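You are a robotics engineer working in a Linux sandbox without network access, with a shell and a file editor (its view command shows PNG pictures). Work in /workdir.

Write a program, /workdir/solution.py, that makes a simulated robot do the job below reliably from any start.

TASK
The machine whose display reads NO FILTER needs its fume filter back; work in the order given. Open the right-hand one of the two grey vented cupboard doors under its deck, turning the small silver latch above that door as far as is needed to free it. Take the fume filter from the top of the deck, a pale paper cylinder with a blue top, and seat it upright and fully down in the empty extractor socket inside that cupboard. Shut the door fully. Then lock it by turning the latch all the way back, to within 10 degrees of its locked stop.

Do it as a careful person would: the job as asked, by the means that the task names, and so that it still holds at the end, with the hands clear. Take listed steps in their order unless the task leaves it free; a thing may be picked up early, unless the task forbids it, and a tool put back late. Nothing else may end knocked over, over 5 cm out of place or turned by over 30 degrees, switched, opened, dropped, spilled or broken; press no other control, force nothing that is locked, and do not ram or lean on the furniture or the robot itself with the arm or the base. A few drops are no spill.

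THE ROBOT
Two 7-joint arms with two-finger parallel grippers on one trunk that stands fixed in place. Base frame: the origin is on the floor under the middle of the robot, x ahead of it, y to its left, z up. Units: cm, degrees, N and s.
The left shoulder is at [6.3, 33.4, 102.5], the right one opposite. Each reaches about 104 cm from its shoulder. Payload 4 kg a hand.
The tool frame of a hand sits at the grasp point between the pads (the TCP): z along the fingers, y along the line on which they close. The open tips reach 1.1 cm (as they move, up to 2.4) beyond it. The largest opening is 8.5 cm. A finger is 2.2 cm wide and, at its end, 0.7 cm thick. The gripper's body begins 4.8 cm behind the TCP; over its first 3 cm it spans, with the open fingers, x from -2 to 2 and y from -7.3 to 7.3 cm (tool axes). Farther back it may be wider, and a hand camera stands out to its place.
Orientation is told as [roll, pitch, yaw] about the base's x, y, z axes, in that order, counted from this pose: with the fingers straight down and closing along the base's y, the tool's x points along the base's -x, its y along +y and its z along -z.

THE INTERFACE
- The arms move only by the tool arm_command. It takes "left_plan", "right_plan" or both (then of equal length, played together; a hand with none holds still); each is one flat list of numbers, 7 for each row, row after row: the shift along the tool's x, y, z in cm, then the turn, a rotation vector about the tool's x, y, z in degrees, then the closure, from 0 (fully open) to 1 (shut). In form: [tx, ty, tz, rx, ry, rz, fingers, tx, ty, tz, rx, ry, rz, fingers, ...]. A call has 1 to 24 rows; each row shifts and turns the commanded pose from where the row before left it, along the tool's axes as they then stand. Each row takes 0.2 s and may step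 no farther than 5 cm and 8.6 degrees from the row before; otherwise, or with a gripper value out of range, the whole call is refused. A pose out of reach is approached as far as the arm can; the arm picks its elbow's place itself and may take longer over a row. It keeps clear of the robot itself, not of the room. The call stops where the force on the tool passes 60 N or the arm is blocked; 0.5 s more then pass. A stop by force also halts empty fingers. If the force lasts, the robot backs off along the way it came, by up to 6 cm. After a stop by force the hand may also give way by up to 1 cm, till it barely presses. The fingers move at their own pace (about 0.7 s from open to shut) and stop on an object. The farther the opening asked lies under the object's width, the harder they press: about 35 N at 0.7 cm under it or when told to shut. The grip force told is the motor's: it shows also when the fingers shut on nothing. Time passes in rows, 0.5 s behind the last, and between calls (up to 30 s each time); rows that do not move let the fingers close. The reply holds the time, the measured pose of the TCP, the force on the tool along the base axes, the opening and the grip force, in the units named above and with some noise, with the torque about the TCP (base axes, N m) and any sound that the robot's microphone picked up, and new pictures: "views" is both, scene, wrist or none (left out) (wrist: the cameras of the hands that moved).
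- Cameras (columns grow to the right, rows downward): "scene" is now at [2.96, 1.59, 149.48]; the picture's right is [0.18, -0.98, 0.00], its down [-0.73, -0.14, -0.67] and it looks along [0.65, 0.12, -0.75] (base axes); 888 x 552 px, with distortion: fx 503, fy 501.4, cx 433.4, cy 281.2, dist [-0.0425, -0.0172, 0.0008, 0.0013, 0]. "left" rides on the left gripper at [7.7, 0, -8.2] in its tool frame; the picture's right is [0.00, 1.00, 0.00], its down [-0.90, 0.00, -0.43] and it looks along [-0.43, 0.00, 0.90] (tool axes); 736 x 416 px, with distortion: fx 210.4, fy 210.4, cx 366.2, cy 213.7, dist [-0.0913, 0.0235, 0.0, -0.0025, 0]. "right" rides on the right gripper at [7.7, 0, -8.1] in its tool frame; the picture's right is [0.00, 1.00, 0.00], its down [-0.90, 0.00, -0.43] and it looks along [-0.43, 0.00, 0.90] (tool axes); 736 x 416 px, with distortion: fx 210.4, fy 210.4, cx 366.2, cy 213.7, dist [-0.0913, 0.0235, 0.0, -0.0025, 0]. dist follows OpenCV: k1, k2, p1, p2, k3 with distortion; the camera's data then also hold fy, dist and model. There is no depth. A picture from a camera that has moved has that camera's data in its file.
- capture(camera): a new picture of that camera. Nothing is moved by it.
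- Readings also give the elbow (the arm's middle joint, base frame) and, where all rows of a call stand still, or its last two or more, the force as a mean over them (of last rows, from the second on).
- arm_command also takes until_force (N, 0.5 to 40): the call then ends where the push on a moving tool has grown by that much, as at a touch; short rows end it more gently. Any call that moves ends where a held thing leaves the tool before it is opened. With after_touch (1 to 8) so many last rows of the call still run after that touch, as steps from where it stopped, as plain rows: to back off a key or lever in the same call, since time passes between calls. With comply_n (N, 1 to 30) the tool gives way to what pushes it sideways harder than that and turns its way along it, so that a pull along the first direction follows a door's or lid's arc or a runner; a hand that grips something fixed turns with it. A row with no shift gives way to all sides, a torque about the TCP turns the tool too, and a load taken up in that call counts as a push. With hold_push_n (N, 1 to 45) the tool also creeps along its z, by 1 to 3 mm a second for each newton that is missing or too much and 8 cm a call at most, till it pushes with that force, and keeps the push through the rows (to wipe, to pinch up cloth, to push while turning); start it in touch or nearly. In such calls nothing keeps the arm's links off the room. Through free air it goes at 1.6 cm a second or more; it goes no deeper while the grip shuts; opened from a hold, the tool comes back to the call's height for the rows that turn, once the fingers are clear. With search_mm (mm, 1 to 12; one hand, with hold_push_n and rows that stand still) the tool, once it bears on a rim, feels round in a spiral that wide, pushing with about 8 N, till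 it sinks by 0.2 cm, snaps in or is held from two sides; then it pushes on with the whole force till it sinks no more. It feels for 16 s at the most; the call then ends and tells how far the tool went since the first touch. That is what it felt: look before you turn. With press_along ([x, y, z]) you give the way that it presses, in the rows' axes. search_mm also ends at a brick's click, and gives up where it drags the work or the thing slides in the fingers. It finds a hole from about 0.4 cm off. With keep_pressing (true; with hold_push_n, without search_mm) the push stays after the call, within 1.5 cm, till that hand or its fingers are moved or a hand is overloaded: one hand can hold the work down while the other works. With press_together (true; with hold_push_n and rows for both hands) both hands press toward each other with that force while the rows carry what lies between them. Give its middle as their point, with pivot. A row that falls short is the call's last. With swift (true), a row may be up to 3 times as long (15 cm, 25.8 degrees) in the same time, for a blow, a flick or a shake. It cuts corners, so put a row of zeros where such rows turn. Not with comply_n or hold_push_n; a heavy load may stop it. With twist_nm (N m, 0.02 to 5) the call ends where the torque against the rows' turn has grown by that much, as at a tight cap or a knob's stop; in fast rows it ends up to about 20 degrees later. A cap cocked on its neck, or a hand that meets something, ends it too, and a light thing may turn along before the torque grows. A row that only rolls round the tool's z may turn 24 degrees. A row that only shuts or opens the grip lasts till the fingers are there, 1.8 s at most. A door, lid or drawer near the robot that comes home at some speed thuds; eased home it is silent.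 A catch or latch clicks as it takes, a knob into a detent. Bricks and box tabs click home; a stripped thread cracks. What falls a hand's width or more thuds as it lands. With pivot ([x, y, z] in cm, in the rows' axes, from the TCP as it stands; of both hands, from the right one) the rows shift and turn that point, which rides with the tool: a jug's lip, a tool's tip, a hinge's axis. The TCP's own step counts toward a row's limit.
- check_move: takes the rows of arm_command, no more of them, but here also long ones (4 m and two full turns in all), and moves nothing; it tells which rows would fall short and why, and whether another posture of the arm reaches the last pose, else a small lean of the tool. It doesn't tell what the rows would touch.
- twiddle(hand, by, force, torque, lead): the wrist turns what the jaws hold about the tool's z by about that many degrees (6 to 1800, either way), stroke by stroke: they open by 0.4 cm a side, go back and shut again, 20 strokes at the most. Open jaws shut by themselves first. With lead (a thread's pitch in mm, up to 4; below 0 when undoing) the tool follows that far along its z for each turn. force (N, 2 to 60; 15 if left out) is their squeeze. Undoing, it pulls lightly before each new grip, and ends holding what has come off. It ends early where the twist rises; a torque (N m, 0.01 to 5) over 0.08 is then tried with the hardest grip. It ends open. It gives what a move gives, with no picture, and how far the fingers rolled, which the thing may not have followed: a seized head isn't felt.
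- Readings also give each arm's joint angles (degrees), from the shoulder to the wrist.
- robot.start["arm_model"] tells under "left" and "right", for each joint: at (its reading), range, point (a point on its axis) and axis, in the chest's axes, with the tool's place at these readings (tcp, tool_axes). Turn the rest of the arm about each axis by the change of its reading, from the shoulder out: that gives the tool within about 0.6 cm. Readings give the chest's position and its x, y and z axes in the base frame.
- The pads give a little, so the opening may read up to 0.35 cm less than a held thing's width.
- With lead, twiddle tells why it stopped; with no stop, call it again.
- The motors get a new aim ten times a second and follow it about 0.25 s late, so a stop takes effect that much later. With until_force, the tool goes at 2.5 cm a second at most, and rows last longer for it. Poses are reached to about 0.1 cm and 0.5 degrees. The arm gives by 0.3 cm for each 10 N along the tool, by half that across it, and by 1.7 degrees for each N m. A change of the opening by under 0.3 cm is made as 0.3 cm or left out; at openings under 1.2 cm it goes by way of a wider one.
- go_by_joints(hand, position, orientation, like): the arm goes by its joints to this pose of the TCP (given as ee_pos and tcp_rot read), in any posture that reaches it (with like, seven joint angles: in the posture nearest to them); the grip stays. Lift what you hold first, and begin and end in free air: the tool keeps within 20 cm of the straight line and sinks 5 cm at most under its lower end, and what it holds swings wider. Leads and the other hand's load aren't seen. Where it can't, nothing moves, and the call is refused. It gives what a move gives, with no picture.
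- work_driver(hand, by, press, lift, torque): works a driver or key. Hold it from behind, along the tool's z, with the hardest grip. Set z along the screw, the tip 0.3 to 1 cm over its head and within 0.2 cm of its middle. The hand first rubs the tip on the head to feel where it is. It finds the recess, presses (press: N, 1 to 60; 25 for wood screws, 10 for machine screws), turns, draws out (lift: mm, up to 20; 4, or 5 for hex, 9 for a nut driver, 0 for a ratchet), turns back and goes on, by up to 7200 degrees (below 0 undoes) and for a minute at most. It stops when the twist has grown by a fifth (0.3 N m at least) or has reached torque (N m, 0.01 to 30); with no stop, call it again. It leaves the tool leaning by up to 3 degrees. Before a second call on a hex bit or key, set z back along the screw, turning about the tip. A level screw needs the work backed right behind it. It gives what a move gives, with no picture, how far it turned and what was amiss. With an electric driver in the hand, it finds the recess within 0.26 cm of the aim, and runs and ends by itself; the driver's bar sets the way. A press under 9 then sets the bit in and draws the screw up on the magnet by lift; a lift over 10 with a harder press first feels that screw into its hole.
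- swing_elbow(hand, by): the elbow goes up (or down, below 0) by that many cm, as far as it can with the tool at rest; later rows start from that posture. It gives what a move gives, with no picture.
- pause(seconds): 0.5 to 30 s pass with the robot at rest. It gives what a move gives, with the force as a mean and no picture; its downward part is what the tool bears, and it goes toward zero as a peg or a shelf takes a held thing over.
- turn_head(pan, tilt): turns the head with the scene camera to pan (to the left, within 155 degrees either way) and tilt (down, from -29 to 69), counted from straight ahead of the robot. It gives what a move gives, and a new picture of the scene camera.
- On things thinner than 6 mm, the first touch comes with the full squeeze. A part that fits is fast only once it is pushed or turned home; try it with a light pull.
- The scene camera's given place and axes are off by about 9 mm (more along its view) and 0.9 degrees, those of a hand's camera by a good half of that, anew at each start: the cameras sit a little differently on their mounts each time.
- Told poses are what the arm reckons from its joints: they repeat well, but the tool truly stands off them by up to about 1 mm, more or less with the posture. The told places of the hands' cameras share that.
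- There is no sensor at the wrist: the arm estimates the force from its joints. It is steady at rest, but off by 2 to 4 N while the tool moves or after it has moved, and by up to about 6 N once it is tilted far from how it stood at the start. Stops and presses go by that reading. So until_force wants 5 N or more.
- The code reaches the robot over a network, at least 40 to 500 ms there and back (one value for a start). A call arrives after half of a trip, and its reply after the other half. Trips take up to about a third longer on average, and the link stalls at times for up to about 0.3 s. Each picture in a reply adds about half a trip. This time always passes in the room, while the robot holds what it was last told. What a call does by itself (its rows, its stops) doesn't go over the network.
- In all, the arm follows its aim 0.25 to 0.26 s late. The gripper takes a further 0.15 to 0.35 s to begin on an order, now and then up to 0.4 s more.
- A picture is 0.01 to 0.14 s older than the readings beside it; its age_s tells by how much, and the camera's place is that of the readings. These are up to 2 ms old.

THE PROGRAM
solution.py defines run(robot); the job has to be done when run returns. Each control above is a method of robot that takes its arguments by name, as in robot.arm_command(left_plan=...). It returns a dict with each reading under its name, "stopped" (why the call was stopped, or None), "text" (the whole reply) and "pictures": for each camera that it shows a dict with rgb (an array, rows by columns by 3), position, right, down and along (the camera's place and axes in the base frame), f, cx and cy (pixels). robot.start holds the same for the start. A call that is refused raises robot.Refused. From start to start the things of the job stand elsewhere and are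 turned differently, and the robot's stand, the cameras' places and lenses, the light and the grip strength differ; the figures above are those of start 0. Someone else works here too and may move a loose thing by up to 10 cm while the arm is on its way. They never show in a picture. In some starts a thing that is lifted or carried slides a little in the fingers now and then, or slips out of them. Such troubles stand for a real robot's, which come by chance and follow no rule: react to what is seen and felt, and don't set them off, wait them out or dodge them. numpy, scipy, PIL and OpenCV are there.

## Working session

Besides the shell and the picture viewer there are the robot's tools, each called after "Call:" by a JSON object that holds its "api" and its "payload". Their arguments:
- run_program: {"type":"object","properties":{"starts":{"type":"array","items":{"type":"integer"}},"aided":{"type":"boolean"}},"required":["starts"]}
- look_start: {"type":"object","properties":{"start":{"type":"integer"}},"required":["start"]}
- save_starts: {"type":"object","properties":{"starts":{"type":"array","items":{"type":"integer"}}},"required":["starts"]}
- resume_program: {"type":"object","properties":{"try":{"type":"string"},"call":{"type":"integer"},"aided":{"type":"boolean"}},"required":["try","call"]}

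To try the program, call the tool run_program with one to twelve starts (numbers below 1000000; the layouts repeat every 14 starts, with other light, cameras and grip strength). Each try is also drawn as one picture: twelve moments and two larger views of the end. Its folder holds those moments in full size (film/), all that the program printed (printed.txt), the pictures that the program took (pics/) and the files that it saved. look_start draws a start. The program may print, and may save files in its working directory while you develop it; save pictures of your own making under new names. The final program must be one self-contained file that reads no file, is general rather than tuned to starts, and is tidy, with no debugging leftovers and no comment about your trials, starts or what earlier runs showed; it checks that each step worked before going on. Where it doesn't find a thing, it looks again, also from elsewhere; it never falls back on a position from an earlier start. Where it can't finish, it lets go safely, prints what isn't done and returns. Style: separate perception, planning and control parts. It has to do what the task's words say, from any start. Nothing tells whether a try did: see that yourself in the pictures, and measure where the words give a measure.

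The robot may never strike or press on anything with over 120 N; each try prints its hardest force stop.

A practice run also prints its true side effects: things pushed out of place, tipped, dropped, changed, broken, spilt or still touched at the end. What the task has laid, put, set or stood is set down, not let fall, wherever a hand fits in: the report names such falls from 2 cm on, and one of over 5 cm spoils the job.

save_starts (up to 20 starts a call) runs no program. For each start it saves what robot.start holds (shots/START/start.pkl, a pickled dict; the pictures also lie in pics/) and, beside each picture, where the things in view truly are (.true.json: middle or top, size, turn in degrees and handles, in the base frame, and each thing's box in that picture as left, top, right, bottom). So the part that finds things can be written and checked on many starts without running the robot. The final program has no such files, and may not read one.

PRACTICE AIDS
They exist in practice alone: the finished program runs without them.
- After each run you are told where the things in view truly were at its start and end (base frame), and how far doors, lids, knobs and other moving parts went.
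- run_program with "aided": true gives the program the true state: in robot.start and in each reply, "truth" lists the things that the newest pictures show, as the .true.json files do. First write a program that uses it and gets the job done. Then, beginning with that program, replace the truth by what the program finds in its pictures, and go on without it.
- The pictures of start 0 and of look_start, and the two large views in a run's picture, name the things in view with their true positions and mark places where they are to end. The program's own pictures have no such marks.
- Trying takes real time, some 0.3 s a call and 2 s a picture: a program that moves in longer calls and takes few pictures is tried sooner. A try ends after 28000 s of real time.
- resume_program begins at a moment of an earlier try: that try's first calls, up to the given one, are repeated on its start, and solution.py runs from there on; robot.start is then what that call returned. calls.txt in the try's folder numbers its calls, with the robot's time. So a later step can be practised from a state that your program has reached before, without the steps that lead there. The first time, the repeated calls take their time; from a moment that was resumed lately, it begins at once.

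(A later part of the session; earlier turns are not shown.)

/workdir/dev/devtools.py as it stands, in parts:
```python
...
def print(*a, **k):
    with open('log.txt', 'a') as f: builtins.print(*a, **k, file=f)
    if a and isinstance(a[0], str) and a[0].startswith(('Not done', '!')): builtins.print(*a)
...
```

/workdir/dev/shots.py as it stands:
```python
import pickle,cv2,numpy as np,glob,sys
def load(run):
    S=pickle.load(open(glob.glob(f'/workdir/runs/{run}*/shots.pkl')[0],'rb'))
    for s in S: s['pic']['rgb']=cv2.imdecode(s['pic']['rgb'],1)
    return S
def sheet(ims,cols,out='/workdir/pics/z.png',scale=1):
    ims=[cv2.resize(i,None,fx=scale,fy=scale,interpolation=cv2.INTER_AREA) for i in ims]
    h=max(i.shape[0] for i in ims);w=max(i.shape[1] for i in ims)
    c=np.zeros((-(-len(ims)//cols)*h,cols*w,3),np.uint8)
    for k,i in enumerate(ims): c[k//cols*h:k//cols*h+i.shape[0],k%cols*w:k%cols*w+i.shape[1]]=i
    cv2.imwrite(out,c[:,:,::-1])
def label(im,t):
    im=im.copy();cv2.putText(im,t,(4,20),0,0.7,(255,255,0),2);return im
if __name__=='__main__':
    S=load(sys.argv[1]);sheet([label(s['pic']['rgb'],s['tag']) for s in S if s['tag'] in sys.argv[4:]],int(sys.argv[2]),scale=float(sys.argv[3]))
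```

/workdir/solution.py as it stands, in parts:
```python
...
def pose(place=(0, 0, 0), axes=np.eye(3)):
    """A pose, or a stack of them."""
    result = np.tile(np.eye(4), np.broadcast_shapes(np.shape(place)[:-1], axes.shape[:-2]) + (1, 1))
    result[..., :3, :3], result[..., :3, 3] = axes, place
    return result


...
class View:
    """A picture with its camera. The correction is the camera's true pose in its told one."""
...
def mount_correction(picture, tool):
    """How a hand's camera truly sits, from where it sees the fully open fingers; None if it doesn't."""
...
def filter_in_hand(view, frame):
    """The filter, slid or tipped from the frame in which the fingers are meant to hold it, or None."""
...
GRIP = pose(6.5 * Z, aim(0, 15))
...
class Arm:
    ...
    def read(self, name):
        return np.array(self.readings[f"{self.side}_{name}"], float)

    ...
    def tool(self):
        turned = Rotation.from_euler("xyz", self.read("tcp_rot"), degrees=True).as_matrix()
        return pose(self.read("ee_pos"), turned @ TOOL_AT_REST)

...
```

Call:
{"api": "run_program", "payload": {"starts": [47,48,1009,2382,3755,5128,6501,7874,19247,40620,161993,583366]}}

```text
start 47: the program ran to its end; ended at 295 s after 117 calls; force stops 0; side effects: none; picture: runs/019_start47/film.png
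truly, at the start (base frame, cm): first filter cupboard door middle [63.3, 3.7, 43.7], turned to 0.0 degrees (shut 0.0, open 95.0); fume filter middle [42.2, 27.5, 93.0], turned -145.0 degrees; first filter cupboard latch middle [66.1, 3.7, 79.4], turned to 25.0 degrees (shut 0.0, open 90.0); first supply cupboard latch middle [42.0, 27.8, 79.1], turned to 0.0 degrees (shut 0.0, open 90.0); ceramic blank middle [61.3, -39.3, 90.5], turned -45.0 degrees; ceramic blank middle [61.7, -39.7, 90.4], turned -45.0 degrees; ceramic blank middle [62.2, -40.1, 90.4], turned -45.0 degrees; ceramic blank middle [62.6, -40.6, 90.4], turned -45.0 degrees; ceramic blank middle [63.0, -41.0, 90.5], turned -45.0 degrees; ceramic blank middle [63.5, -41.4, 90.5], turned -45.0 degrees; ceramic blank middle [63.9, -41.9, 90.5], turned -45.0 degrees; ceramic blank middle [64.3, -42.3, 90.4], turned -45.0 degrees; ceramic blank middle [64.7, -42.8, 90.5], turned -45.0 degrees; ceramic blank middle [65.2, -43.2, 90.4], turned -45.0 degrees; ceramic blank middle [65.6, -43.6, 90.5], turned -45.0 degrees; ceramic blank middle [66.0, -44.1, 90.4], turned -45.0 degrees
truly, at the end (base frame, cm): first filter cupboard door middle [63.3, 3.7, 43.7], turned to -0.0 degrees (shut 0.0, open 95.0); fume filter middle [73.4, 11.3, 58.5], turned 159.0 degrees; first filter cupboard latch middle [67.1, 2.7, 79.1], turned to -0.0 degrees (shut 0.0, open 90.0); ceramic blank middle [61.3, -39.3, 90.5], turned -45.0 degrees; ceramic blank middle [61.7, -39.7, 90.4], turned -45.0 degrees; ceramic blank middle [62.2, -40.1, 90.4], turned -45.0 degrees; ceramic blank middle [62.6, -40.6, 90.4], turned -45.0 degrees; ceramic blank middle [63.0, -41.0, 90.5], turned -45.0 degrees; ceramic blank middle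 [63.5, -41.4, 90.5], turned -45.0 degrees; ceramic blank middle [63.9, -41.9, 90.5], turned -45.0 degrees; ceramic blank middle [64.3, -42.3, 90.4], turned -45.0 degrees; ceramic blank middle [64.7, -42.8, 90.5], turned -45.0 degrees; ceramic blank middle [65.2, -43.2, 90.4], turned -45.0 degrees; ceramic blank middle [65.6, -43.6, 90.5], turned -45.0 degrees; ceramic blank middle [66.0, -44.1, 90.4], turned -45.0 degrees; first supply cupboard latch middle [42.0, 27.8, 79.1], turned to 0.0 degrees (shut 0.0, open 90.0)
truly, parts that move: first filter cupboard door turns from 0 (shut) to 95 (open) degrees: 0 at the start, 0 to 91.3 on the way, -0 at the end; first filter cupboard latch turns from 0 (shut) to 90 (open) degrees: 25 at the start, -0 to 86.6 on the way, -0 at the end; first supply cupboard latch turns from 0 (shut) to 90 (open) degrees: 0 at the start, 0 to 0 on the way, 0 at the end; first cover switch turns from 0 (shut) to 60 (open) degrees: 0 at the start, 0 to 0 on the way, 0 at the end; first vacuum switch turns from 0 (shut) to 60 (open) degrees: 0 at the start, 0 to 0 on the way, 0 at the end; first pattern switch turns from 0 (shut) to 60 (open) degrees: 0 at the start, 0 to 0 on the way, 0 at the end; first stop button slides from 0 (shut) to 5 (open) mm: 0 at the start, 0 to 0 on the way, 0 at the end; air dump button slides from 0 (shut) to 4 (open) mm: -0 at the start, -0 to -0 on the way, -0 at the end

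start 48: the program ran to its end; ended at 289 s after 116 calls; force stops 0; side effects: none; picture: runs/019_start48/film.png
truly, at the start (base frame, cm): first filter cupboard door middle [66.9, 7.2, 43.7], turned to 0.0 degrees (shut 0.0, open 95.0); fume filter middle [81.0, 11.2, 93.0], turned -63.0 degrees; first filter cupboard latch middle [69.6, 7.2, 79.4], turned to 25.0 degrees (shut 0.0, open 90.0); first supply cupboard latch middle [45.5, 31.4, 79.1], turned to 0.0 degrees (shut 0.0, open 90.0); ceramic blank middle [64.8, -35.8, 90.5], turned -45.0 degrees; ceramic blank middle [65.3, -36.2, 90.4], turned -45.0 degrees; ceramic blank middle [65.7, -36.6, 90.4], turned -45.0 degrees; ceramic blank middle [66.1, -37.0, 90.4], turned -45.0 degrees; ceramic blank middle [66.5, -37.5, 90.5], turned -45.0 degrees; ceramic blank middle [67.0, -37.9, 90.5], turned -45.0 degrees; ceramic blank middle [67.4, -38.4, 90.5], turned -45.0 degrees; ceramic blank middle [67.9, -38.8, 90.4], turned -45.0 degrees; ceramic blank middle [68.2, -39.2, 90.5], turned -45.0 degrees; ceramic blank middle [68.7, -39.6, 90.4], turned -45.0 degrees; ceramic blank middle [69.2, -40.1, 90.5], turned -45.0 degrees; ceramic blank middle [69.6, -40.5, 90.4], turned -45.0 degrees
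truly, at the end (base frame, cm): first filter cupboard door middle [66.9, 7.2, 43.7], turned to -0.0 degrees (shut 0.0, open 95.0); fume filter middle [77.1, 15.0, 58.5], turned -52.0 degrees; first filter cupboard latch middle [70.6, 6.3, 79.1], turned to -0.0 degrees (shut 0.0, open 90.0); ceramic blank middle [64.8, -35.8, 90.5], turned -45.0 degrees; ceramic blank middle [65.3, -36.2, 90.4], turned -45.0 degrees; ceramic blank middle [65.7, -36.6, 90.4], turned -45.0 degrees; ceramic blank middle [66.1, -37.0, 90.4], turned -45.0 degrees; ceramic blank middle [66.5, -37.5, 90.5], turned -45.0 degrees; ceramic blank middle [67.0, -37.9, 90.5], turned -45.0 degrees; ceramic blank middle [67.4, -38.4, 90.5], turned -45.0 degrees; ceramic blank middle [67.9, -38.8, 90.4], turned -45.0 degrees; ceramic blank middle [68.2, -39.2, 90.5], turned -45.0 degrees; ceramic blank middle [68.7, -39.6, 90.4], turned -45.0 degrees; ceramic blank middle [69.2, -40.1, 90.5], turned -45.0 degrees; ceramic blank middle [69.6, -40.5, 90.4], turned -45.0 degrees; ceramic blank middle [70.1, -40.9, 90.5], turned -45.0 degrees
truly, parts that move: first filter cupboard door turns from 0 (shut) to 95 (open) degrees: 0 at the start, 0 to 90.7 on the way, -0 at the end; first filter cupboard latch turns from 0 (shut) to 90 (open) degrees: 25 at the start, -0 to 86.8 on the way, -0 at the end; first supply cupboard latch turns from 0 (shut) to 90 (open) degrees: 0 at the start, 0 to 0 on the way, 0 at the end; first cover switch turns from 0 (shut) to 60 (open) degrees: 0 at the start, 0 to 0 on the way, 0 at the end; first vacuum switch turns from 0 (shut) to 60 (open) degrees: 0 at the start, 0 to 0 on the way, 0 at the end; first pattern switch turns from 0 (shut) to 60 (open) degrees: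 0 at the start, 0 to 0 on the way, 0 at the end; first supply cupboard door turns from 0 (shut) to 95 (open) degrees: 0 at the start, 0 to 0 on the way, 0 at the end; first chuck fixture slides from 0 (shut) to 323 (open) mm: 0 at the start, 0 to 0 on the way, 0 at the end

start 1009: the program ran to its end; ended at 272 s after 116 calls; force stops 0; side effects: none; picture: runs/019_start1009/film.png
truly, at the start (base frame, cm): first filter cupboard door middle [74.0, 0.2, 43.7], turned to 0.0 degrees (shut 0.0, open 95.0); fume filter middle [85.7, 21.2, 93.0], turned -173.0 degrees; first filter cupboard latch middle [76.7, 0.2, 79.4], turned to 25.0 degrees (shut 0.0, open 90.0); first supply cupboard latch middle [52.6, 24.3, 79.1], turned to 0.0 degrees (shut 0.0, open 90.0); ceramic blank middle [71.9, -42.8, 90.5], turned -45.0 degrees
truly, at the end (base frame, cm): first filter cupboard door middle [74.0, 0.2, 43.7], turned to -0.0 degrees (shut 0.0, open 95.0); fume filter middle [84.0, 7.8, 58.5], turned -172.0 degrees; first filter cupboard latch middle [77.7, -0.8, 79.1], turned to -0.0 degrees (shut 0.0, open 90.0); ceramic blank middle [71.9, -42.8, 90.5], turned -45.0 degrees; ceramic blank middle [72.4, -43.2, 90.4], turned -45.0 degrees; ceramic blank middle [72.8, -43.6, 90.4], turned -45.0 degrees; ceramic blank middle [73.2, -44.1, 90.4], turned -45.0 degrees; ceramic blank middle [73.6, -44.6, 90.5], turned -45.0 degrees; ceramic blank middle [74.1, -45.0, 90.5], turned -45.0 degrees; ceramic blank middle [74.5, -45.4, 90.5], turned -45.0 degrees; ceramic blank middle [75.0, -45.8, 90.4], turned -45.0 degrees; ceramic blank middle [75.3, -46.3, 90.5], turned -45.0 degrees; ceramic blank middle [75.8, -46.7, 90.4], turned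 -45.0 degrees; ceramic blank middle [76.3, -47.1, 90.5], turned -45.0 degrees; ceramic blank middle [76.6, -47.6, 90.4], turned -45.0 degrees; first supply cupboard latch middle [52.6, 24.3, 79.1], turned to 0.0 degrees (shut 0.0, open 90.0)
truly, parts that move: first filter cupboard door turns from 0 (shut) to 95 (open) degrees: 0 at the start, 0 to 91.5 on the way, -0 at the end; first filter cupboard latch turns from 0 (shut) to 90 (open) degrees: 25 at the start, -0 to 86.7 on the way, -0 at the end; first supply cupboard latch turns from 0 (shut) to 90 (open) degrees: 0 at the start, 0 to 0 on the way, 0 at the end; first vacuum switch turns from 0 (shut) to 60 (open) degrees: 0 at the start, 0 to 0 on the way, 0 at the end; first pattern switch turns from 0 (shut) to 60 (open) degrees: 0 at the start, 0 to 0 on the way, 0 at the end; first cover switch turns from 0 (shut) to 60 (open) degrees: 0 at the start, 0 to 0 on the way, 0 at the end; first supply cupboard door turns from 0 (shut) to 95 (open) degrees: 0 at the start, 0 to 0 on the way, 0 at the end; first chuck fixture slides from 0 (shut) to 323 (open) mm: 0 at the start, 0 to 0 on the way, 0 at the end

start 2382: the program ran to its end; ended at 260 s after 115 calls; force stops 0; side effects: none; picture: runs/019_start2382/film.png
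truly, at the start (base frame, cm): first filter cupboard door middle [66.9, 7.2, 43.7], turned to 0.0 degrees (shut 0.0, open 95.0); fume filter middle [58.1, 37.5, 93.0], turned -46.0 degrees; first filter cupboard latch middle [69.6, 7.2, 79.4], turned to 25.0 degrees (shut 0.0, open 90.0); first supply cupboard latch middle [45.5, 31.4, 79.1], turned to 0.0 degrees (shut 0.0, open 90.0)
truly, at the end (base frame, cm): first filter cupboard door middle [66.9, 7.2, 43.7], turned to -0.0 degrees (shut 0.0, open 95.0); fume filter middle [77.1, 14.9, 58.5], turned -68.0 degrees; first filter cupboard latch middle [70.6, 6.3, 79.1], turned to -0.0 degrees (shut 0.0, open 90.0); ceramic blank middle [64.8, -35.8, 90.5], turned -45.0 degrees; ceramic blank middle [65.3, -36.2, 90.4], turned -45.0 degrees; ceramic blank middle [65.7, -36.6, 90.4], turned -45.0 degrees; ceramic blank middle [66.1, -37.0, 90.4], turned -45.0 degrees; ceramic blank middle [66.5, -37.5, 90.5], turned -45.0 degrees; ceramic blank middle [67.0, -37.9, 90.5], turned -45.0 degrees; ceramic blank middle [67.4, -38.4, 90.5], turned -45.0 degrees; ceramic blank middle [67.9, -38.8, 90.4], turned -45.0 degrees; ceramic blank middle [68.2, -39.2, 90.5], turned -45.0 degrees; ceramic blank middle [68.7, -39.6, 90.4], turned -45.0 degrees; ceramic blank middle [69.2, -40.1, 90.5], turned -45.0 degrees; first supply cupboard latch middle [45.5, 31.4, 79.1], turned to 0.0 degrees (shut 0.0, open 90.0); ceramic blank middle [69.6, -40.5, 90.4], turned -45.0 degrees
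truly, parts that move: first filter cupboard door turns from 0 (shut) to 95 (open) degrees: 0 at the start, 0 to 92.7 on the way, -0 at the end; first filter cupboard latch turns from 0 (shut) to 90 (open) degrees: 25 at the start, -0 to 86.7 on the way, -0 at the end; first supply cupboard latch turns from 0 (shut) to 90 (open) degrees: 0 at the start, 0 to 0 on the way, 0 at the end; first pattern switch turns from 0 (shut) to 60 (open) degrees: 0 at the start, 0 to 0 on the way, 0 at the end; first supply cupboard door turns from 0 (shut) to 95 (open) degrees: 0 at the start, 0 to 0 on the way, 0 at the end; first chuck fixture slides from 0 (shut) to 323 (open) mm: 0 at the start, 0 to 0 on the way, 0 at the end; first stop button slides from 0 (shut) to 5 (open) mm: 0 at the start, 0 to 0 on the way, 0 at the end; first cover switch turns from 0 (shut) to 60 (open) degrees: 0 at the start, 0 to 0 on the way, 0 at the end

start 3755: the program ran to its end; ended at 310 s after 115 calls; force stops 0; side effects: none; picture: runs/019_start3755/film.png
truly, at the start (base frame, cm): first filter cupboard door middle [70.4, 3.7, 43.7], turned to 0.0 degrees (shut 0.0, open 95.0); fume filter middle [73.4, 15.8, 93.0], turned -104.0 degrees; first filter cupboard latch middle [73.1, 3.7, 79.4], turned to 25.0 degrees (shut 0.0, open 90.0); first supply cupboard latch middle [49.0, 27.8, 79.1], turned to 0.0 degrees (shut 0.0, open 90.0); ceramic blank middle [68.4, -39.3, 90.5], turned -45.0 degrees; ceramic blank middle [68.8, -39.7, 90.4], turned -45.0 degrees; ceramic blank middle [69.3, -40.1, 90.4], turned -45.0 degrees; ceramic blank middle [69.7, -40.6, 90.4], turned -45.0 degrees; ceramic blank middle [70.1, -41.0, 90.5], turned -45.0 degrees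; ceramic blank middle [70.5, -41.4, 90.5], turned -45.0 degrees; ceramic blank middle [70.9, -41.9, 90.5], turned -45.0 degrees; ceramic blank middle [71.4, -42.3, 90.4], turned -45.0 degrees; ceramic blank middle [71.8, -42.8, 90.5], turned -45.0 degrees; ceramic blank middle [72.3, -43.2, 90.4], turned -45.0 degrees; ceramic blank middle [72.7, -43.6, 90.5], turned -45.0 degrees; ceramic blank middle [73.1, -44.1, 90.4], turned -45.0 degrees
truly, at the end (base frame, cm): first filter cupboard door middle [70.4, 3.7, 43.7], turned to -0.0 degrees (shut 0.0, open 95.0); fume filter middle [80.8, 11.4, 58.5], turned -102.0 degrees; first filter cupboard latch middle [74.1, 2.7, 79.1], turned to -0.0 degrees (shut 0.0, open 90.0); ceramic blank middle [68.4, -39.3, 90.5], turned -45.0 degrees; ceramic blank middle [68.8, -39.7, 90.4], turned -45.0 degrees; ceramic blank middle [69.3, -40.1, 90.4], turned -45.0 degrees; ceramic blank middle [69.7, -40.6, 90.4], turned -45.0 degrees; ceramic blank middle [70.1, -41.0, 90.5], turned -45.0 degrees; ceramic blank middle [70.5, -41.4, 90.5], turned -45.0 degrees; ceramic blank middle [70.9, -41.9, 90.5], turned -45.0 degrees; ceramic blank middle [71.4, -42.3, 90.4], turned -45.0 degrees; ceramic blank middle [71.8, -42.8, 90.5], turned -45.0 degrees; ceramic blank middle [72.3, -43.2, 90.4], turned -45.0 degrees; ceramic blank middle [72.7, -43.6, 90.5], turned -45.0 degrees; ceramic blank middle [73.1, -44.1, 90.4], turned -45.0 degrees; first supply cupboard latch middle [49.0, 27.8, 79.1], turned to 0.0 degrees (shut 0.0, open 90.0)
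truly, parts that move: first filter cupboard door turns from 0 (shut) to 95 (open) degrees: 0 at the start, 0 to 91 on the way, -0 at the end; first filter cupboard latch turns from 0 (shut) to 90 (open) degrees: 25 at the start, -0 to 87.9 on the way, -0 at the end; first supply cupboard latch turns from 0 (shut) to 90 (open) degrees: 0 at the start, 0 to 0 on the way, 0 at the end; first vacuum switch turns from 0 (shut) to 60 (open) degrees: 0 at the start, 0 to 0 on the way, 0 at the end; first cover switch turns from 0 (shut) to 60 (open) degrees: 0 at the start, 0 to 0 on the way, 0 at the end; first pattern switch turns from 0 (shut) to 60 (open) degrees: 0 at the start, 0 to 0 on the way, 0 at the end; first supply cupboard door turns from 0 (shut) to 95 (open) degrees: 0 at the start, 0 to 0 on the way, 0 at the end; first chuck fixture slides from 0 (shut) to 323 (open) mm: 0 at the start, 0 to 0 on the way, 0 at the end

start 5128: the program ran to its end; ended at 263 s after 116 calls; force stops 0; side effects: none; picture: runs/019_start5128/film.png
truly, at the start (base frame, cm): first filter cupboard door middle [66.9, 14.3, 43.7], turned to 0.0 degrees (shut 0.0, open 95.0); fume filter middle [64.2, 21.1, 93.0], turned -16.0 degrees; first filter cupboard latch middle [69.6, 14.3, 79.4], turned to 25.0 degrees (shut 0.0, open 90.0); ceramic blank middle [64.8, -28.7, 90.5], turned -45.0 degrees; ceramic blank middle [65.3, -29.1, 90.4], turned -45.0 degrees; ceramic blank middle [65.7, -29.5, 90.4], turned -45.0 degrees; ceramic blank middle [66.1, -29.9, 90.4], turned -45.0 degrees; ceramic blank middle [66.5, -30.4, 90.5], turned -45.0 degrees; ceramic blank middle [67.0, -30.8, 90.5], turned -45.0 degrees; ceramic blank middle [67.4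, -31.3, 90.5], turned -45.0 degrees; ceramic blank middle [67.9, -31.7, 90.4], turned -45.0 degrees; ceramic blank middle [68.3, -32.1, 90.5], turned -45.0 degrees; ceramic blank middle [68.7, -32.5, 90.4], turned -45.0 degrees; ceramic blank middle [69.2, -33.0, 90.5], turned -45.0 degrees; ceramic blank middle [69.6, -33.4, 90.4], turned -45.0 degrees; ceramic blank middle [70.1, -33.8, 90.5], turned -45.0 degrees
truly, at the end (base frame, cm): first filter cupboard door middle [66.9, 14.3, 43.7], turned to -0.0 degrees (shut 0.0, open 95.0); fume filter middle [77.1, 22.1, 58.5], turned -23.0 degrees; first filter cupboard latch middle [70.6, 13.3, 79.1], turned to -0.0 degrees (shut 0.0, open 90.0); ceramic blank middle [64.8, -28.7, 90.5], turned -45.0 degrees; ceramic blank middle [65.3, -29.1, 90.4], turned -45.0 degrees; ceramic blank middle [65.7, -29.5, 90.4], turned -45.0 degrees; ceramic blank middle [66.1, -29.9, 90.4], turned -45.0 degrees; ceramic blank middle [66.5, -30.4, 90.5], turned -45.0 degrees; ceramic blank middle [67.0, -30.8, 90.5], turned -45.0 degrees; ceramic blank middle [67.4, -31.3, 90.5], turned -45.0 degrees; ceramic blank middle [67.9, -31.7, 90.4], turned -45.0 degrees; ceramic blank middle [68.3, -32.1, 90.5], turned -45.0 degrees; ceramic blank middle [68.7, -32.5, 90.4], turned -45.0 degrees; ceramic blank middle [69.2, -33.0, 90.5], turned -45.0 degrees; first supply cupboard latch middle [45.5, 38.4, 79.1], turned to 0.0 degrees (shut 0.0, open 90.0); ceramic blank middle [69.6, -33.4, 90.4], turned -45.0 degrees
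truly, parts that move: first filter cupboard door turns from 0 (shut) to 95 (open) degrees: 0 at the start, 0 to 92.1 on the way, -0 at the end; first filter cupboard latch turns from 0 (shut) to 90 (open) degrees: 25 at the start, -0 to 88.1 on the way, -0 at the end; first supply cupboard latch turns from 0 (shut) to 90 (open) degrees: 0 at the start, 0 to 0 on the way, 0 at the end; laser off button slides from 0 (shut) to 4 (open) mm: -0 at the start, -0 to -0 on the way, -0 at the end; first supply cupboard door turns from 0 (shut) to 95 (open) degrees: 0 at the start, 0 to 0 on the way, 0 at the end; first chuck fixture slides from 0 (shut) to 323 (open) mm: 0 at the start, 0 to 0 on the way, 0 at the end; first pit shutter slides from 200 (shut) to 0 (open) mm: 0 at the start, 0 to 0 on the way, 0 at the end; air dump button slides from 0 (shut) to 4 (open) mm: -0 at the start, -0 to -0 on the way, -0 at the end

start 6501: the program ran to its end; ended at 262 s after 114 calls; force stops 0; side effects: none; picture: runs/019_start6501/film.png
truly, at the start (base frame, cm): first filter cupboard door middle [63.3, 3.7, 43.7], turned to 0.0 degrees (shut 0.0, open 95.0); fume filter middle [42.2, 27.5, 93.0], turned -145.0 degrees; first filter cupboard latch middle [66.1, 3.7, 79.4], turned to 25.0 degrees (shut 0.0, open 90.0); first supply cupboard latch middle [42.0, 27.8, 79.1], turned to 0.0 degrees (shut 0.0, open 90.0)
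truly, at the end (base frame, cm): first filter cupboard door middle [63.3, 3.7, 43.7], turned to -0.0 degrees (shut 0.0, open 95.0); fume filter middle [73.6, 11.4, 58.5], turned 168.0 degrees; first filter cupboard latch middle [67.1, 2.7, 79.1], turned to -0.0 degrees (shut 0.0, open 90.0); ceramic blank middle [61.3, -39.3, 90.5], turned -45.0 degrees; ceramic blank middle [61.7, -39.7, 90.4], turned -45.0 degrees; ceramic blank middle [62.2, -40.1, 90.4], turned -45.0 degrees; ceramic blank middle [62.6, -40.6, 90.4], turned -45.0 degrees; ceramic blank middle [63.0, -41.0, 90.5], turned -45.0 degrees; ceramic blank middle [63.5, -41.4, 90.5], turned -45.0 degrees; ceramic blank middle [63.9, -41.9, 90.5], turned -45.0 degrees; ceramic blank middle [64.3, -42.3, 90.4], turned -45.0 degrees; ceramic blank middle [64.7, -42.8, 90.5], turned -45.0 degrees; ceramic blank middle [65.2, -43.2, 90.4], turned -45.0 degrees; ceramic blank middle [65.6, -43.6, 90.5], turned -45.0 degrees; ceramic blank middle [66.0, -44.1, 90.4], turned -45.0 degrees; first supply cupboard latch middle [42.0, 27.8, 79.1], turned to 0.0 degrees (shut 0.0, open 90.0)
truly, parts that move: first filter cupboard door turns from 0 (shut) to 95 (open) degrees: 0 at the start, 0 to 91.7 on the way, -0 at the end; first filter cupboard latch turns from 0 (shut) to 90 (open) degrees: 25 at the start, -0 to 88 on the way, -0 at the end; first supply cupboard latch turns from 0 (shut) to 90 (open) degrees: 0 at the start, 0 to 0 on the way, 0 at the end; first pattern switch turns from 0 (shut) to 60 (open) degrees: 0 at the start, 0 to 0 on the way, 0 at the end; first vacuum switch turns from 0 (shut) to 60 (open) degrees: 0 at the start, 0 to 0 on the way, 0 at the end; first supply cupboard door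 turns from 0 (shut) to 95 (open) degrees: 0 at the start, 0 to 0 on the way, 0 at the end; first chuck fixture slides from 0 (shut) to 323 (open) mm: 0 at the start, 0 to 0 on the way, 0 at the end; first pit shutter slides from 200 (shut) to 0 (open) mm: 0 at the start, 0 to 0 on the way, 0 at the end

start 7874: the program ran to its end; ended at 292 s after 116 calls; force stops 0; side effects: none; picture: runs/019_start7874/film.png
truly, at the start (base frame, cm): first filter cupboard door middle [66.9, 7.2, 43.7], turned to 0.0 degrees (shut 0.0, open 95.0); fume filter middle [81.0, 11.2, 93.0], turned -63.0 degrees; first filter cupboard latch middle [69.6, 7.3, 79.4], turned to 25.0 degrees (shut 0.0, open 90.0); first supply cupboard latch middle [45.5, 31.4, 79.1], turned to 0.0 degrees (shut 0.0, open 90.0)
truly, at the end (base frame, cm): first filter cupboard door middle [66.9, 7.2, 43.7], turned to -0.0 degrees (shut 0.0, open 95.0); fume filter middle [77.1, 15.0, 58.5], turned -51.0 degrees; first filter cupboard latch middle [70.6, 6.3, 79.1], turned to -0.0 degrees (shut 0.0, open 90.0); ceramic blank middle [64.8, -35.7, 90.5], turned -45.0 degrees; ceramic blank middle [65.3, -36.2, 90.4], turned -45.0 degrees; ceramic blank middle [65.7, -36.6, 90.4], turned -45.0 degrees; ceramic blank middle [66.1, -37.0, 90.4], turned -45.0 degrees; ceramic blank middle [66.5, -37.5, 90.5], turned -45.0 degrees; ceramic blank middle [67.0, -37.9, 90.5], turned -45.0 degrees; ceramic blank middle [67.4, -38.3, 90.5], turned -45.0 degrees; ceramic blank middle [67.9, -38.7, 90.4], turned -45.0 degrees; ceramic blank middle [68.3, -39.2, 90.5], turned -45.0 degrees; ceramic blank middle [68.8, -39.6, 90.4], turned -45.0 degrees; ceramic blank middle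 [69.2, -40.0, 90.5], turned -45.0 degrees; first supply cupboard latch middle [45.5, 31.4, 79.1], turned to 0.0 degrees (shut 0.0, open 90.0); ceramic blank middle [69.6, -40.5, 90.4], turned -45.0 degrees
truly, parts that move: first filter cupboard door turns from 0 (shut) to 95 (open) degrees: 0 at the start, 0 to 92.3 on the way, -0 at the end; first filter cupboard latch turns from 0 (shut) to 90 (open) degrees: 25 at the start, -0 to 86.5 on the way, -0 at the end; first supply cupboard latch turns from 0 (shut) to 90 (open) degrees: 0 at the start, 0 to 0 on the way, 0 at the end; first cover switch turns from 0 (shut) to 60 (open) degrees: 0 at the start, 0 to 0 on the way, 0 at the end; first vacuum switch turns from 0 (shut) to 60 (open) degrees: 0 at the start, 0 to 0 on the way, 0 at the end; first pattern switch turns from 0 (shut) to 60 (open) degrees: 0 at the start, 0 to 0 on the way, 0 at the end; first supply cupboard door turns from 0 (shut) to 95 (open) degrees: 0 at the start, 0 to 0 on the way, 0 at the end; first chuck fixture slides from 0 (shut) to 323 (open) mm: 0 at the start, 0 to 0 on the way, 0 at the end

start 19247: the program ran to its end; ended at 282 s after 116 calls; force stops 0; side effects: none; picture: runs/019_start19247/film.png
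truly, at the start (base frame, cm): first filter cupboard door middle [66.9, 0.1, 43.7], turned to 0.0 degrees (shut 0.0, open 95.0); fume filter middle [61.7, 32.6, 93.0], turned 11.0 degrees; first filter cupboard latch middle [69.6, 0.2, 79.4], turned to 25.0 degrees (shut 0.0, open 90.0); first supply cupboard latch middle [45.5, 24.3, 79.1], turned to 0.0 degrees (shut 0.0, open 90.0)
truly, at the end (base frame, cm): first filter cupboard door middle [66.9, 0.1, 43.7], turned to -0.0 degrees (shut 0.0, open 95.0); fume filter middle [77.1, 7.7, 58.5], turned 1.0 degrees; first filter cupboard latch middle [70.6, -0.8, 79.1], turned to -0.0 degrees (shut 0.0, open 90.0); ceramic blank middle [64.8, -42.8, 90.5], turned -45.0 degrees; ceramic blank middle [65.3, -43.2, 90.4], turned -45.0 degrees; ceramic blank middle [65.7, -43.7, 90.4], turned -45.0 degrees; ceramic blank middle [66.1, -44.1, 90.4], turned -45.0 degrees; ceramic blank middle [66.5, -44.6, 90.5], turned -45.0 degrees; ceramic blank middle [67.0, -45.0, 90.5], turned -45.0 degrees; ceramic blank middle [67.4, -45.4, 90.5], turned -45.0 degrees; ceramic blank middle [67.9, -45.8, 90.4], turned -45.0 degrees; ceramic blank middle [68.2, -46.3, 90.5], turned -45.0 degrees; ceramic blank middle [68.7, -46.7, 90.4], turned -45.0 degrees; ceramic blank middle [69.2, -47.1, 90.5], turned -45.0 degrees; ceramic blank middle [69.6, -47.6, 90.4], turned -45.0 degrees; first supply cupboard latch middle [45.5, 24.3, 79.1], turned to 0.0 degrees (shut 0.0, open 90.0)
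truly, parts that move: first filter cupboard door turns from 0 (shut) to 95 (open) degrees: 0 at the start, 0 to 91.3 on the way, -0 at the end; first filter cupboard latch turns from 0 (shut) to 90 (open) degrees: 25 at the start, -0 to 86.5 on the way, -0 at the end; first supply cupboard latch turns from 0 (shut) to 90 (open) degrees: 0 at the start, 0 to 0 on the way, 0 at the end; first vacuum switch turns from 0 (shut) to 60 (open) degrees: 0 at the start, 0 to 0 on the way, 0 at the end; first cover switch turns from 0 (shut) to 60 (open) degrees: 0 at the start, 0 to 0 on the way, 0 at the end; first pattern switch turns from 0 (shut) to 60 (open) degrees: 0 at the start, 0 to 0 on the way, 0 at the end; first stop button slides from 0 (shut) to 5 (open) mm: 0 at the start, 0 to 0 on the way, 0 at the end; first reset button slides from 0 (shut) to 4 (open) mm: -0 at the start, -0 to -0 on the way, -0 at the end

start 40620: the program ran to its end; ended at 286 s after 116 calls; force stops 0; side effects: none; picture: runs/019_start40620/film.png
truly, at the start (base frame, cm): first filter cupboard door middle [66.9, 7.2, 43.7], turned to 0.0 degrees (shut 0.0, open 95.0); fume filter middle [81.0, 11.2, 93.0], turned -63.0 degrees; first filter cupboard latch middle [69.6, 7.2, 79.4], turned to 25.0 degrees (shut 0.0, open 90.0); first supply cupboard latch middle [45.5, 31.4, 79.1], turned to 0.0 degrees (shut 0.0, open 90.0); ceramic blank middle [64.8, -35.8, 90.5], turned -45.0 degrees; ceramic blank middle [65.3, -36.2, 90.4], turned -45.0 degrees; ceramic blank middle [65.7, -36.6, 90.4], turned -45.0 degrees; ceramic blank middle [66.1, -37.0, 90.4], turned -45.0 degrees; ceramic blank middle [66.5, -37.5, 90.5], turned -45.0 degrees; ceramic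 blank middle [67.0, -37.9, 90.5], turned -45.0 degrees; ceramic blank middle [67.4, -38.4, 90.5], turned -45.0 degrees; ceramic blank middle [67.9, -38.8, 90.4], turned -45.0 degrees; ceramic blank middle [68.2, -39.2, 90.5], turned -45.0 degrees; ceramic blank middle [68.7, -39.6, 90.4], turned -45.0 degrees; ceramic blank middle [69.2, -40.1, 90.5], turned -45.0 degrees; ceramic blank middle [69.6, -40.5, 90.4], turned -45.0 degrees
truly, at the end (base frame, cm): first filter cupboard door middle [66.9, 7.2, 43.7], turned to -0.0 degrees (shut 0.0, open 95.0); fume filter middle [77.0, 14.8, 58.5], turned -53.0 degrees; first filter cupboard latch middle [70.6, 6.3, 79.1], turned to -0.0 degrees (shut 0.0, open 90.0); ceramic blank middle [64.8, -35.8, 90.5], turned -45.0 degrees; ceramic blank middle [65.3, -36.2, 90.4], turned -45.0 degrees; ceramic blank middle [65.7, -36.6, 90.4], turned -45.0 degrees; ceramic blank middle [66.1, -37.0, 90.4], turned -45.0 degrees; ceramic blank middle [66.5, -37.5, 90.5], turned -45.0 degrees; ceramic blank middle [67.0, -37.9, 90.5], turned -45.0 degrees; ceramic blank middle [67.4, -38.4, 90.5], turned -45.0 degrees; ceramic blank middle [67.9, -38.8, 90.4], turned -45.0 degrees; ceramic blank middle [68.2, -39.2, 90.5], turned -45.0 degrees; ceramic blank middle [68.7, -39.6, 90.4], turned -45.0 degrees; ceramic blank middle [69.2, -40.1, 90.5], turned -45.0 degrees; ceramic blank middle [69.6, -40.5, 90.4], turned -45.0 degrees; ceramic blank middle [70.1, -40.9, 90.5], turned -45.0 degrees
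truly, parts that move: first filter cupboard door turns from 0 (shut) to 95 (open) degrees: 0 at the start, 0 to 90.7 on the way, -0 at the end; first filter cupboard latch turns from 0 (shut) to 90 (open) degrees: 25 at the start, -0 to 87 on the way, -0 at the end; first supply cupboard latch turns from 0 (shut) to 90 (open) degrees: 0 at the start, 0 to 0 on the way, 0 at the end; first cover switch turns from 0 (shut) to 60 (open) degrees: 0 at the start, 0 to 0 on the way, 0 at the end; air dump button slides from 0 (shut) to 4 (open) mm: -0 at the start, -0 to -0 on the way, -0 at the end; first pattern switch turns from 0 (shut) to 60 (open) degrees: 0 at the start, 0 to 0 on the way, 0 at the end; first supply cupboard door turns from 0 (shut) to 95 (open) degrees: 0 at the start, 0 to 0 on the way, 0 at the end; first chuck fixture slides from 0 (shut) to 323 (open) mm: 0 at the start, 0 to 0 on the way, 0 at the end

start 161993: the program ran to its end; ended at 271 s after 116 calls; force stops 0; side effects: none; picture: runs/019_start161993/film.png
truly, at the start (base frame, cm): first filter cupboard door middle [66.9, 0.2, 43.7], turned to 0.0 degrees (shut 0.0, open 95.0); fume filter middle [72.7, 18.7, 93.0], turned -145.0 degrees; first filter cupboard latch middle [69.6, 0.2, 79.4], turned to 25.0 degrees (shut 0.0, open 90.0); first supply cupboard latch middle [45.5, 24.3, 79.1], turned to 0.0 degrees (shut 0.0, open 90.0); ceramic blank middle [64.8, -42.8, 90.5], turned -45.0 degrees; ceramic blank middle [65.3, -43.2, 90.4], turned -45.0 degrees; ceramic blank middle [65.7, -43.6, 90.4], turned -45.0 degrees; ceramic blank middle [66.1, -44.1, 90.4], turned -45.0 degrees; ceramic blank middle [66.5, -44.6, 90.5], turned -45.0 degrees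; ceramic blank middle [67.0, -45.0, 90.5], turned -45.0 degrees; ceramic blank middle [67.4, -45.4, 90.5], turned -45.0 degrees; ceramic blank middle [67.9, -45.8, 90.4], turned -45.0 degrees; ceramic blank middle [68.3, -46.3, 90.5], turned -45.0 degrees; ceramic blank middle [68.8, -46.7, 90.4], turned -45.0 degrees; ceramic blank middle [69.2, -47.1, 90.5], turned -45.0 degrees; ceramic blank middle [69.6, -47.6, 90.4], turned -45.0 degrees
truly, at the end (base frame, cm): first filter cupboard door middle [66.9, 0.2, 43.7], turned to -0.0 degrees (shut 0.0, open 95.0); fume filter middle [77.2, 8.0, 58.5], turned -144.0 degrees; first filter cupboard latch middle [70.6, -0.8, 79.1], turned to -0.0 degrees (shut 0.0, open 90.0); ceramic blank middle [64.8, -42.8, 90.5], turned -45.0 degrees; ceramic blank middle [65.3, -43.2, 90.4], turned -45.0 degrees; ceramic blank middle [65.7, -43.6, 90.4], turned -45.0 degrees; ceramic blank middle [66.1, -44.1, 90.4], turned -45.0 degrees; ceramic blank middle [66.5, -44.6, 90.5], turned -45.0 degrees; ceramic blank middle [67.0, -45.0, 90.5], turned -45.0 degrees; ceramic blank middle [67.4, -45.4, 90.5], turned -45.0 degrees; ceramic blank middle [67.9, -45.8, 90.4], turned -45.0 degrees; ceramic blank middle [68.3, -46.3, 90.5], turned -45.0 degrees; ceramic blank middle [68.8, -46.7, 90.4], turned -45.0 degrees; ceramic blank middle [69.2, -47.1, 90.5], turned -45.0 degrees; ceramic blank middle [69.6, -47.6, 90.4], turned -45.0 degrees; ceramic blank middle [70.1, -47.9, 90.5], turned -45.0 degrees
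truly, parts that move: first filter cupboard door turns from 0 (shut) to 95 (open) degrees: 0 at the start, 0 to 91.2 on the way, -0 at the end; first filter cupboard latch turns from 0 (shut) to 90 (open) degrees: 25 at the start, -0 to 88.9 on the way, -0 at the end; first supply cupboard latch turns from 0 (shut) to 90 (open) degrees: 0 at the start, 0 to 0 on the way, 0 at the end; first cover switch turns from 0 (shut) to 60 (open) degrees: 0 at the start, 0 to 0 on the way, 0 at the end; first stop button slides from 0 (shut) to 5 (open) mm: 0 at the start, 0 to 0 on the way, 0 at the end; first reset button slides from 0 (shut) to 4 (open) mm: -0 at the start, -0 to -0 on the way, -0 at the end; first start button slides from 0 (shut) to 4 (open) mm: -0 at the start, -0 to -0 on the way, -0 at the end; first pattern switch turns from 0 (shut) to 60 (open) degrees: 0 at the start, 0 to 0 on the way, 0 at the end

start 583366: the program ran to its end; ended at 313 s after 117 calls; force stops 0; side effects: none; picture: runs/019_start583366/film.png
truly, at the start (base frame, cm): first filter cupboard door middle [66.9, 0.1, 43.7], turned to 0.0 degrees (shut 0.0, open 95.0); fume filter middle [80.8, -9.7, 93.0], turned 141.0 degrees; first filter cupboard latch middle [69.6, 0.2, 79.4], turned to 25.0 degrees (shut 0.0, open 90.0); ceramic blank middle [64.8, -42.8, 90.5], turned -45.0 degrees; first supply cupboard latch middle [45.5, 24.3, 79.1], turned to 0.0 degrees (shut 0.0, open 90.0); ceramic blank middle [65.3, -43.2, 90.4], turned -45.0 degrees; ceramic blank middle [65.7, -43.7, 90.4], turned -45.0 degrees; ceramic blank middle [66.1, -44.1, 90.4], turned -45.0 degrees; ceramic blank middle [66.5, -44.6, 90.5], turned -45.0 degrees; ceramic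 blank middle [67.0, -45.0, 90.5], turned -45.0 degrees; ceramic blank middle [67.4, -45.4, 90.5], turned -45.0 degrees
truly, at the end (base frame, cm): first filter cupboard door middle [66.9, 0.1, 43.7], turned to -0.0 degrees (shut 0.0, open 95.0); fume filter middle [77.0, 7.7, 58.5], turned -179.0 degrees; first filter cupboard latch middle [70.6, -0.8, 79.1], turned to -0.0 degrees (shut 0.0, open 90.0); ceramic blank middle [64.8, -42.8, 90.5], turned -45.0 degrees; ceramic blank middle [65.3, -43.2, 90.4], turned -45.0 degrees; ceramic blank middle [65.7, -43.7, 90.4], turned -45.0 degrees; ceramic blank middle [66.1, -44.1, 90.4], turned -45.0 degrees; ceramic blank middle [66.5, -44.6, 90.5], turned -45.0 degrees; ceramic blank middle [67.0, -45.0, 90.5], turned -45.0 degrees; ceramic blank middle [67.4, -45.4, 90.5], turned -45.0 degrees; ceramic blank middle [67.9, -45.8, 90.4], turned -45.0 degrees; ceramic blank middle [68.2, -46.3, 90.5], turned -45.0 degrees; ceramic blank middle [68.7, -46.7, 90.4], turned -45.0 degrees; ceramic blank middle [69.2, -47.1, 90.5], turned -45.0 degrees; ceramic blank middle [69.6, -47.6, 90.4], turned -45.0 degrees; first supply cupboard latch middle [45.5, 24.3, 79.1], turned to 0.0 degrees (shut 0.0, open 90.0)
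truly, parts that move: first filter cupboard door turns from 0 (shut) to 95 (open) degrees: 0 at the start, 0 to 91.7 on the way, -0 at the end; first filter cupboard latch turns from 0 (shut) to 90 (open) degrees: 25 at the start, -0 to 86.9 on the way, -0 at the end; first supply cupboard latch turns from 0 (shut) to 90 (open) degrees: 0 at the start, 0 to 0 on the way, 0 at the end; first cover switch turns from 0 (shut) to 60 (open) degrees: 0 at the start, 0 to 0 on the way, 0 at the end; first vacuum switch turns from 0 (shut) to 60 (open) degrees: 0 at the start, 0 to 0 on the way, 0 at the end; first pattern switch turns from 0 (shut) to 60 (open) degrees: 0 at the start, 0 to 0 on the way, 0 at the end; first stop button slides from 0 (shut) to 5 (open) mm: 0 at the start, 0 to 0 on the way, 0 at the end; air dump button slides from 0 (shut) to 4 (open) mm: -0 at the start, -0 to -0 on the way, -0 at the end
```

```bash
cd /workdir && cmp solution.py runs/019_start47/solution.py && echo same; wc -c runs/019_*/printed.txt | tail -13; ls runs/019_start47/pics | head -60 | tr '\n' ' '; echo; sed -n '1,3p;60,66p' runs/019_start47/calls.txt | cut -c1-200; grep -il "thud\|blocked" runs/019_*/calls.txt; python3 - <<'E'
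import glob,cv2,numpy as np
for d in sorted(glob.glob('runs/019_*')):
    out=[]
    for f in sorted(glob.glob(d+'/pics/*right.png')):
        im=cv2.GaussianBlur(cv2.imread(f).astype(float),(0,0),1.5); b,g,r=np.moveaxis(np.log(im+8),-1,0)
        m=(b-(r+g)/2>0.3)[:,340:400]
        rows=np.where(m.mean(1)>0.7)[0]
        full=(b-(r+g)/2>0.3)
        if len(rows) and full[max(rows.max()-25,0)].sum()>120: out.append(int(rows.max()))
    print(d[9:],out)
E
```

```text
same
0 runs/019_start1009/printed.txt
0 runs/019_start161993/printed.txt
0 runs/019_start19247/printed.txt
0 runs/019_start2382/printed.txt
0 runs/019_start3755/printed.txt
0 runs/019_start40620/printed.txt
0 runs/019_start47/printed.txt
0 runs/019_start48/printed.txt
0 runs/019_start5128/printed.txt
0 runs/019_start583366/printed.txt
0 runs/019_start6501/printed.txt
0 runs/019_start7874/printed.txt
0 total
000_left.json 000_left.png 000_right.json 000_right.png 000_scene.json 000_scene.png 004_scene.json 004_scene.png 011_right.json 011_right.png 014_right.json 014_right.png 027_right.json 027_right.png 049_right.json 049_right.png 058_right.json 058_right.png 066_right.json 066_right.png 069_right.json 069_right.png 071_scene.json 071_scene.png 077_right.json 077_right.png 079_right.json 079_right.png 082_right.json 082_right.png 085_right.json 085_right.png 088_right.json 088_right.png 091_right.json 091_right.png 094_right.json 094_right.png 096_right.json 096_right.png 100_right.json 100_right.png 104_right.json 104_right.png 107_scene.json 107_scene.png 114_right.json 114_right.png 122_right.json 122_right.png 134_right.json 134_right.png 146_right.json 146_right.png 
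1 2.6 s go_by_joints
2 5.3 s go_by_joints
3 6.8 s turn_head
60 155.1 s capture
61 157.9 s arm_command
62 158.2 s capture
63 160.7 s arm_command
64 162.5 s arm_command
65 162.8 s capture
66 164.9 s arm_command
start1009 [136, 261, 261, 261, 261, 261, 260, 257]
start161993 [140, 260, 260, 260, 260, 260, 259, 256]
start19247 [247, 247, 247, 250, 249, 266, 266]
start2382 [217, 242, 242, 242, 242, 241, 241]
start3755 [222, 221, 221, 221, 221, 220, 218]
start40620 [111, 246, 243, 243, 243, 243, 242, 242]
start47 [121, 300, 299, 299, 309, 349, 345, 347]
start48 [244, 241, 241, 242, 241, 241, 238]
start5128 [254, 254, 254, 254, 254, 254, 252]
start583366 [274, 273, 273, 277, 277, 287, 287]
start6501 [122, 267, 267, 267, 266, 266, 266, 266]
start7874 [222, 222, 226, 226, 226, 226, 225]
```

View /workdir/runs/019_start6501/film.png

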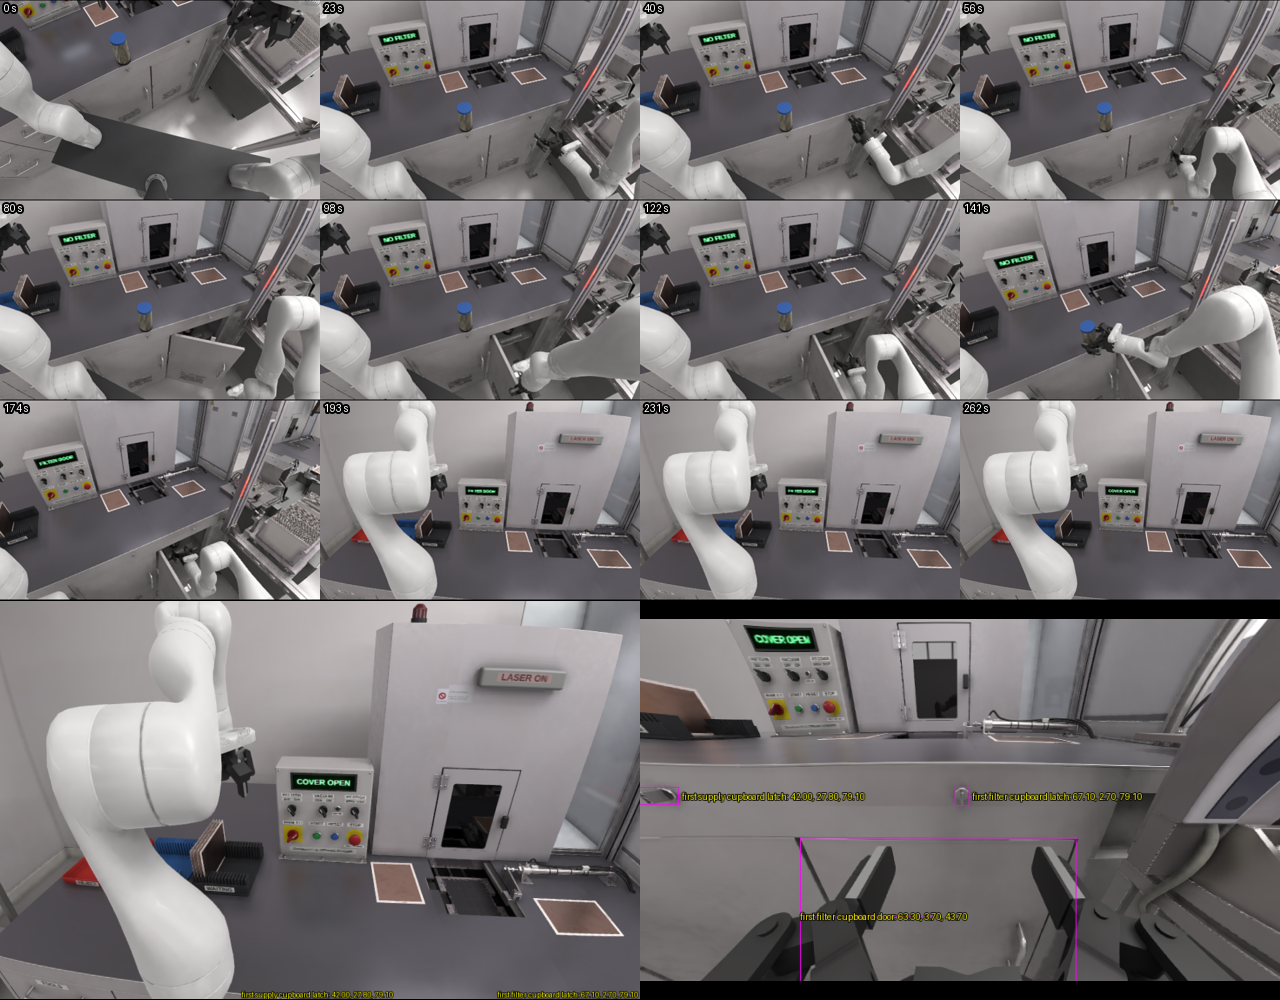

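```bash
cd /workdir && cat > /tmp/t6.py <<'E'
import glob,json,sys
exec(open('/workdir/solution.py').read())
from PIL import Image
sys.path.insert(0,'/workdir/dev')
from shots import sheet,label
CAM=pose((7.7,0,-8.1),Rotation.from_matrix(np.column_stack([[0,1,0],[-.9,0,-.43],[-.43,0,.9]])).as_matrix())
def pic(f):
    p=json.load(open(f[:-4]+'.json')); p['rgb']=np.array(Image.open(f).convert('RGB')); return p
ims=[]
for d in sorted(glob.glob('/workdir/runs/019_*')):
    fs=sorted(glob.glob(d+'/pics/*right.png'))[1:]
    p=pic(fs[0]); mount=mount_correction(p,View(p).pose@inv(CAM)); out=[]
    for f in fs[10:16]:
        p=pic(f); tool=View(p).pose@inv(CAM); fr=filter_in_hand(View(p,mount),tool@inv(GRIP))
        g=inv(fr)@tool; out.append(f"{g[1,3]:.1f}/{g[2,3]:.1f}/{-np.degrees(np.arcsin(g[2,2])):.0f}")
        if d.endswith('start47'): ims.append(label(p['rgb'][:,150:600],f[-13:-4]))
    print(d[18:],len(fs),out)
sheet(ims,3,scale=0.8)
E
python3 /tmp/t6.py
```

```text
start1009 21 ['-0.1/6.6/15', '-0.1/6.6/15', '-0.0/6.6/15', '-0.0/6.6/14', '-0.1/6.6/14', '-0.0/6.6/14']
start161993 21 ['-0.1/6.7/15', '-0.0/6.7/15', '0.0/6.7/15', '0.1/6.7/14', '0.1/6.7/14', '0.1/6.7/14']
start19247 21 ['0.0/6.5/15', '-0.0/6.5/15', '0.1/6.5/15', '0.1/6.5/15', '0.1/7.0/16', '0.1/7.0/16']
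start2382 21 ['0.0/7.0/18', '0.0/7.0/18', '0.0/7.0/18', '0.1/7.0/17', '0.1/7.1/17', '0.1/7.0/17']
start3755 21 ['-0.1/6.7/15', '-0.0/6.7/15', '0.0/6.6/15', '0.0/6.6/14', '0.1/6.6/14', '0.1/6.6/13']
start40620 21 ['0.1/6.5/15', '0.1/6.5/15', '0.1/6.5/15', '0.1/6.5/15', '0.1/6.5/15', '0.1/6.5/15']
start47 21 ['0.0/6.6/15', '0.0/6.6/15', '0.2/6.6/15', '0.2/7.3/17', '0.2/7.3/17', '0.2/7.3/17']
start48 21 ['0.1/6.4/15', '0.1/6.4/15', '0.1/6.4/15', '0.2/6.4/15', '0.2/6.4/15', '0.2/6.4/14']
start5128 21 ['0.1/6.6/15', '0.1/6.6/15', '0.1/6.6/15', '0.1/6.6/15', '0.1/6.6/15', '0.2/6.6/14']
start583366 21 ['0.0/6.5/15', '0.0/6.5/15', '0.1/6.6/15', '0.1/6.6/15', '0.1/6.9/16', '0.1/6.9/16']
start6501 21 ['-0.1/6.6/15', '-0.1/6.6/15', '-0.1/6.5/16', '-0.0/6.6/15', '-0.0/6.6/15', '-0.0/6.6/15']
start7874 21 ['0.1/6.5/15', '0.1/6.6/15', '0.1/6.5/15', '0.2/6.5/15', '0.2/6.6/15', '0.2/6.6/15']
```

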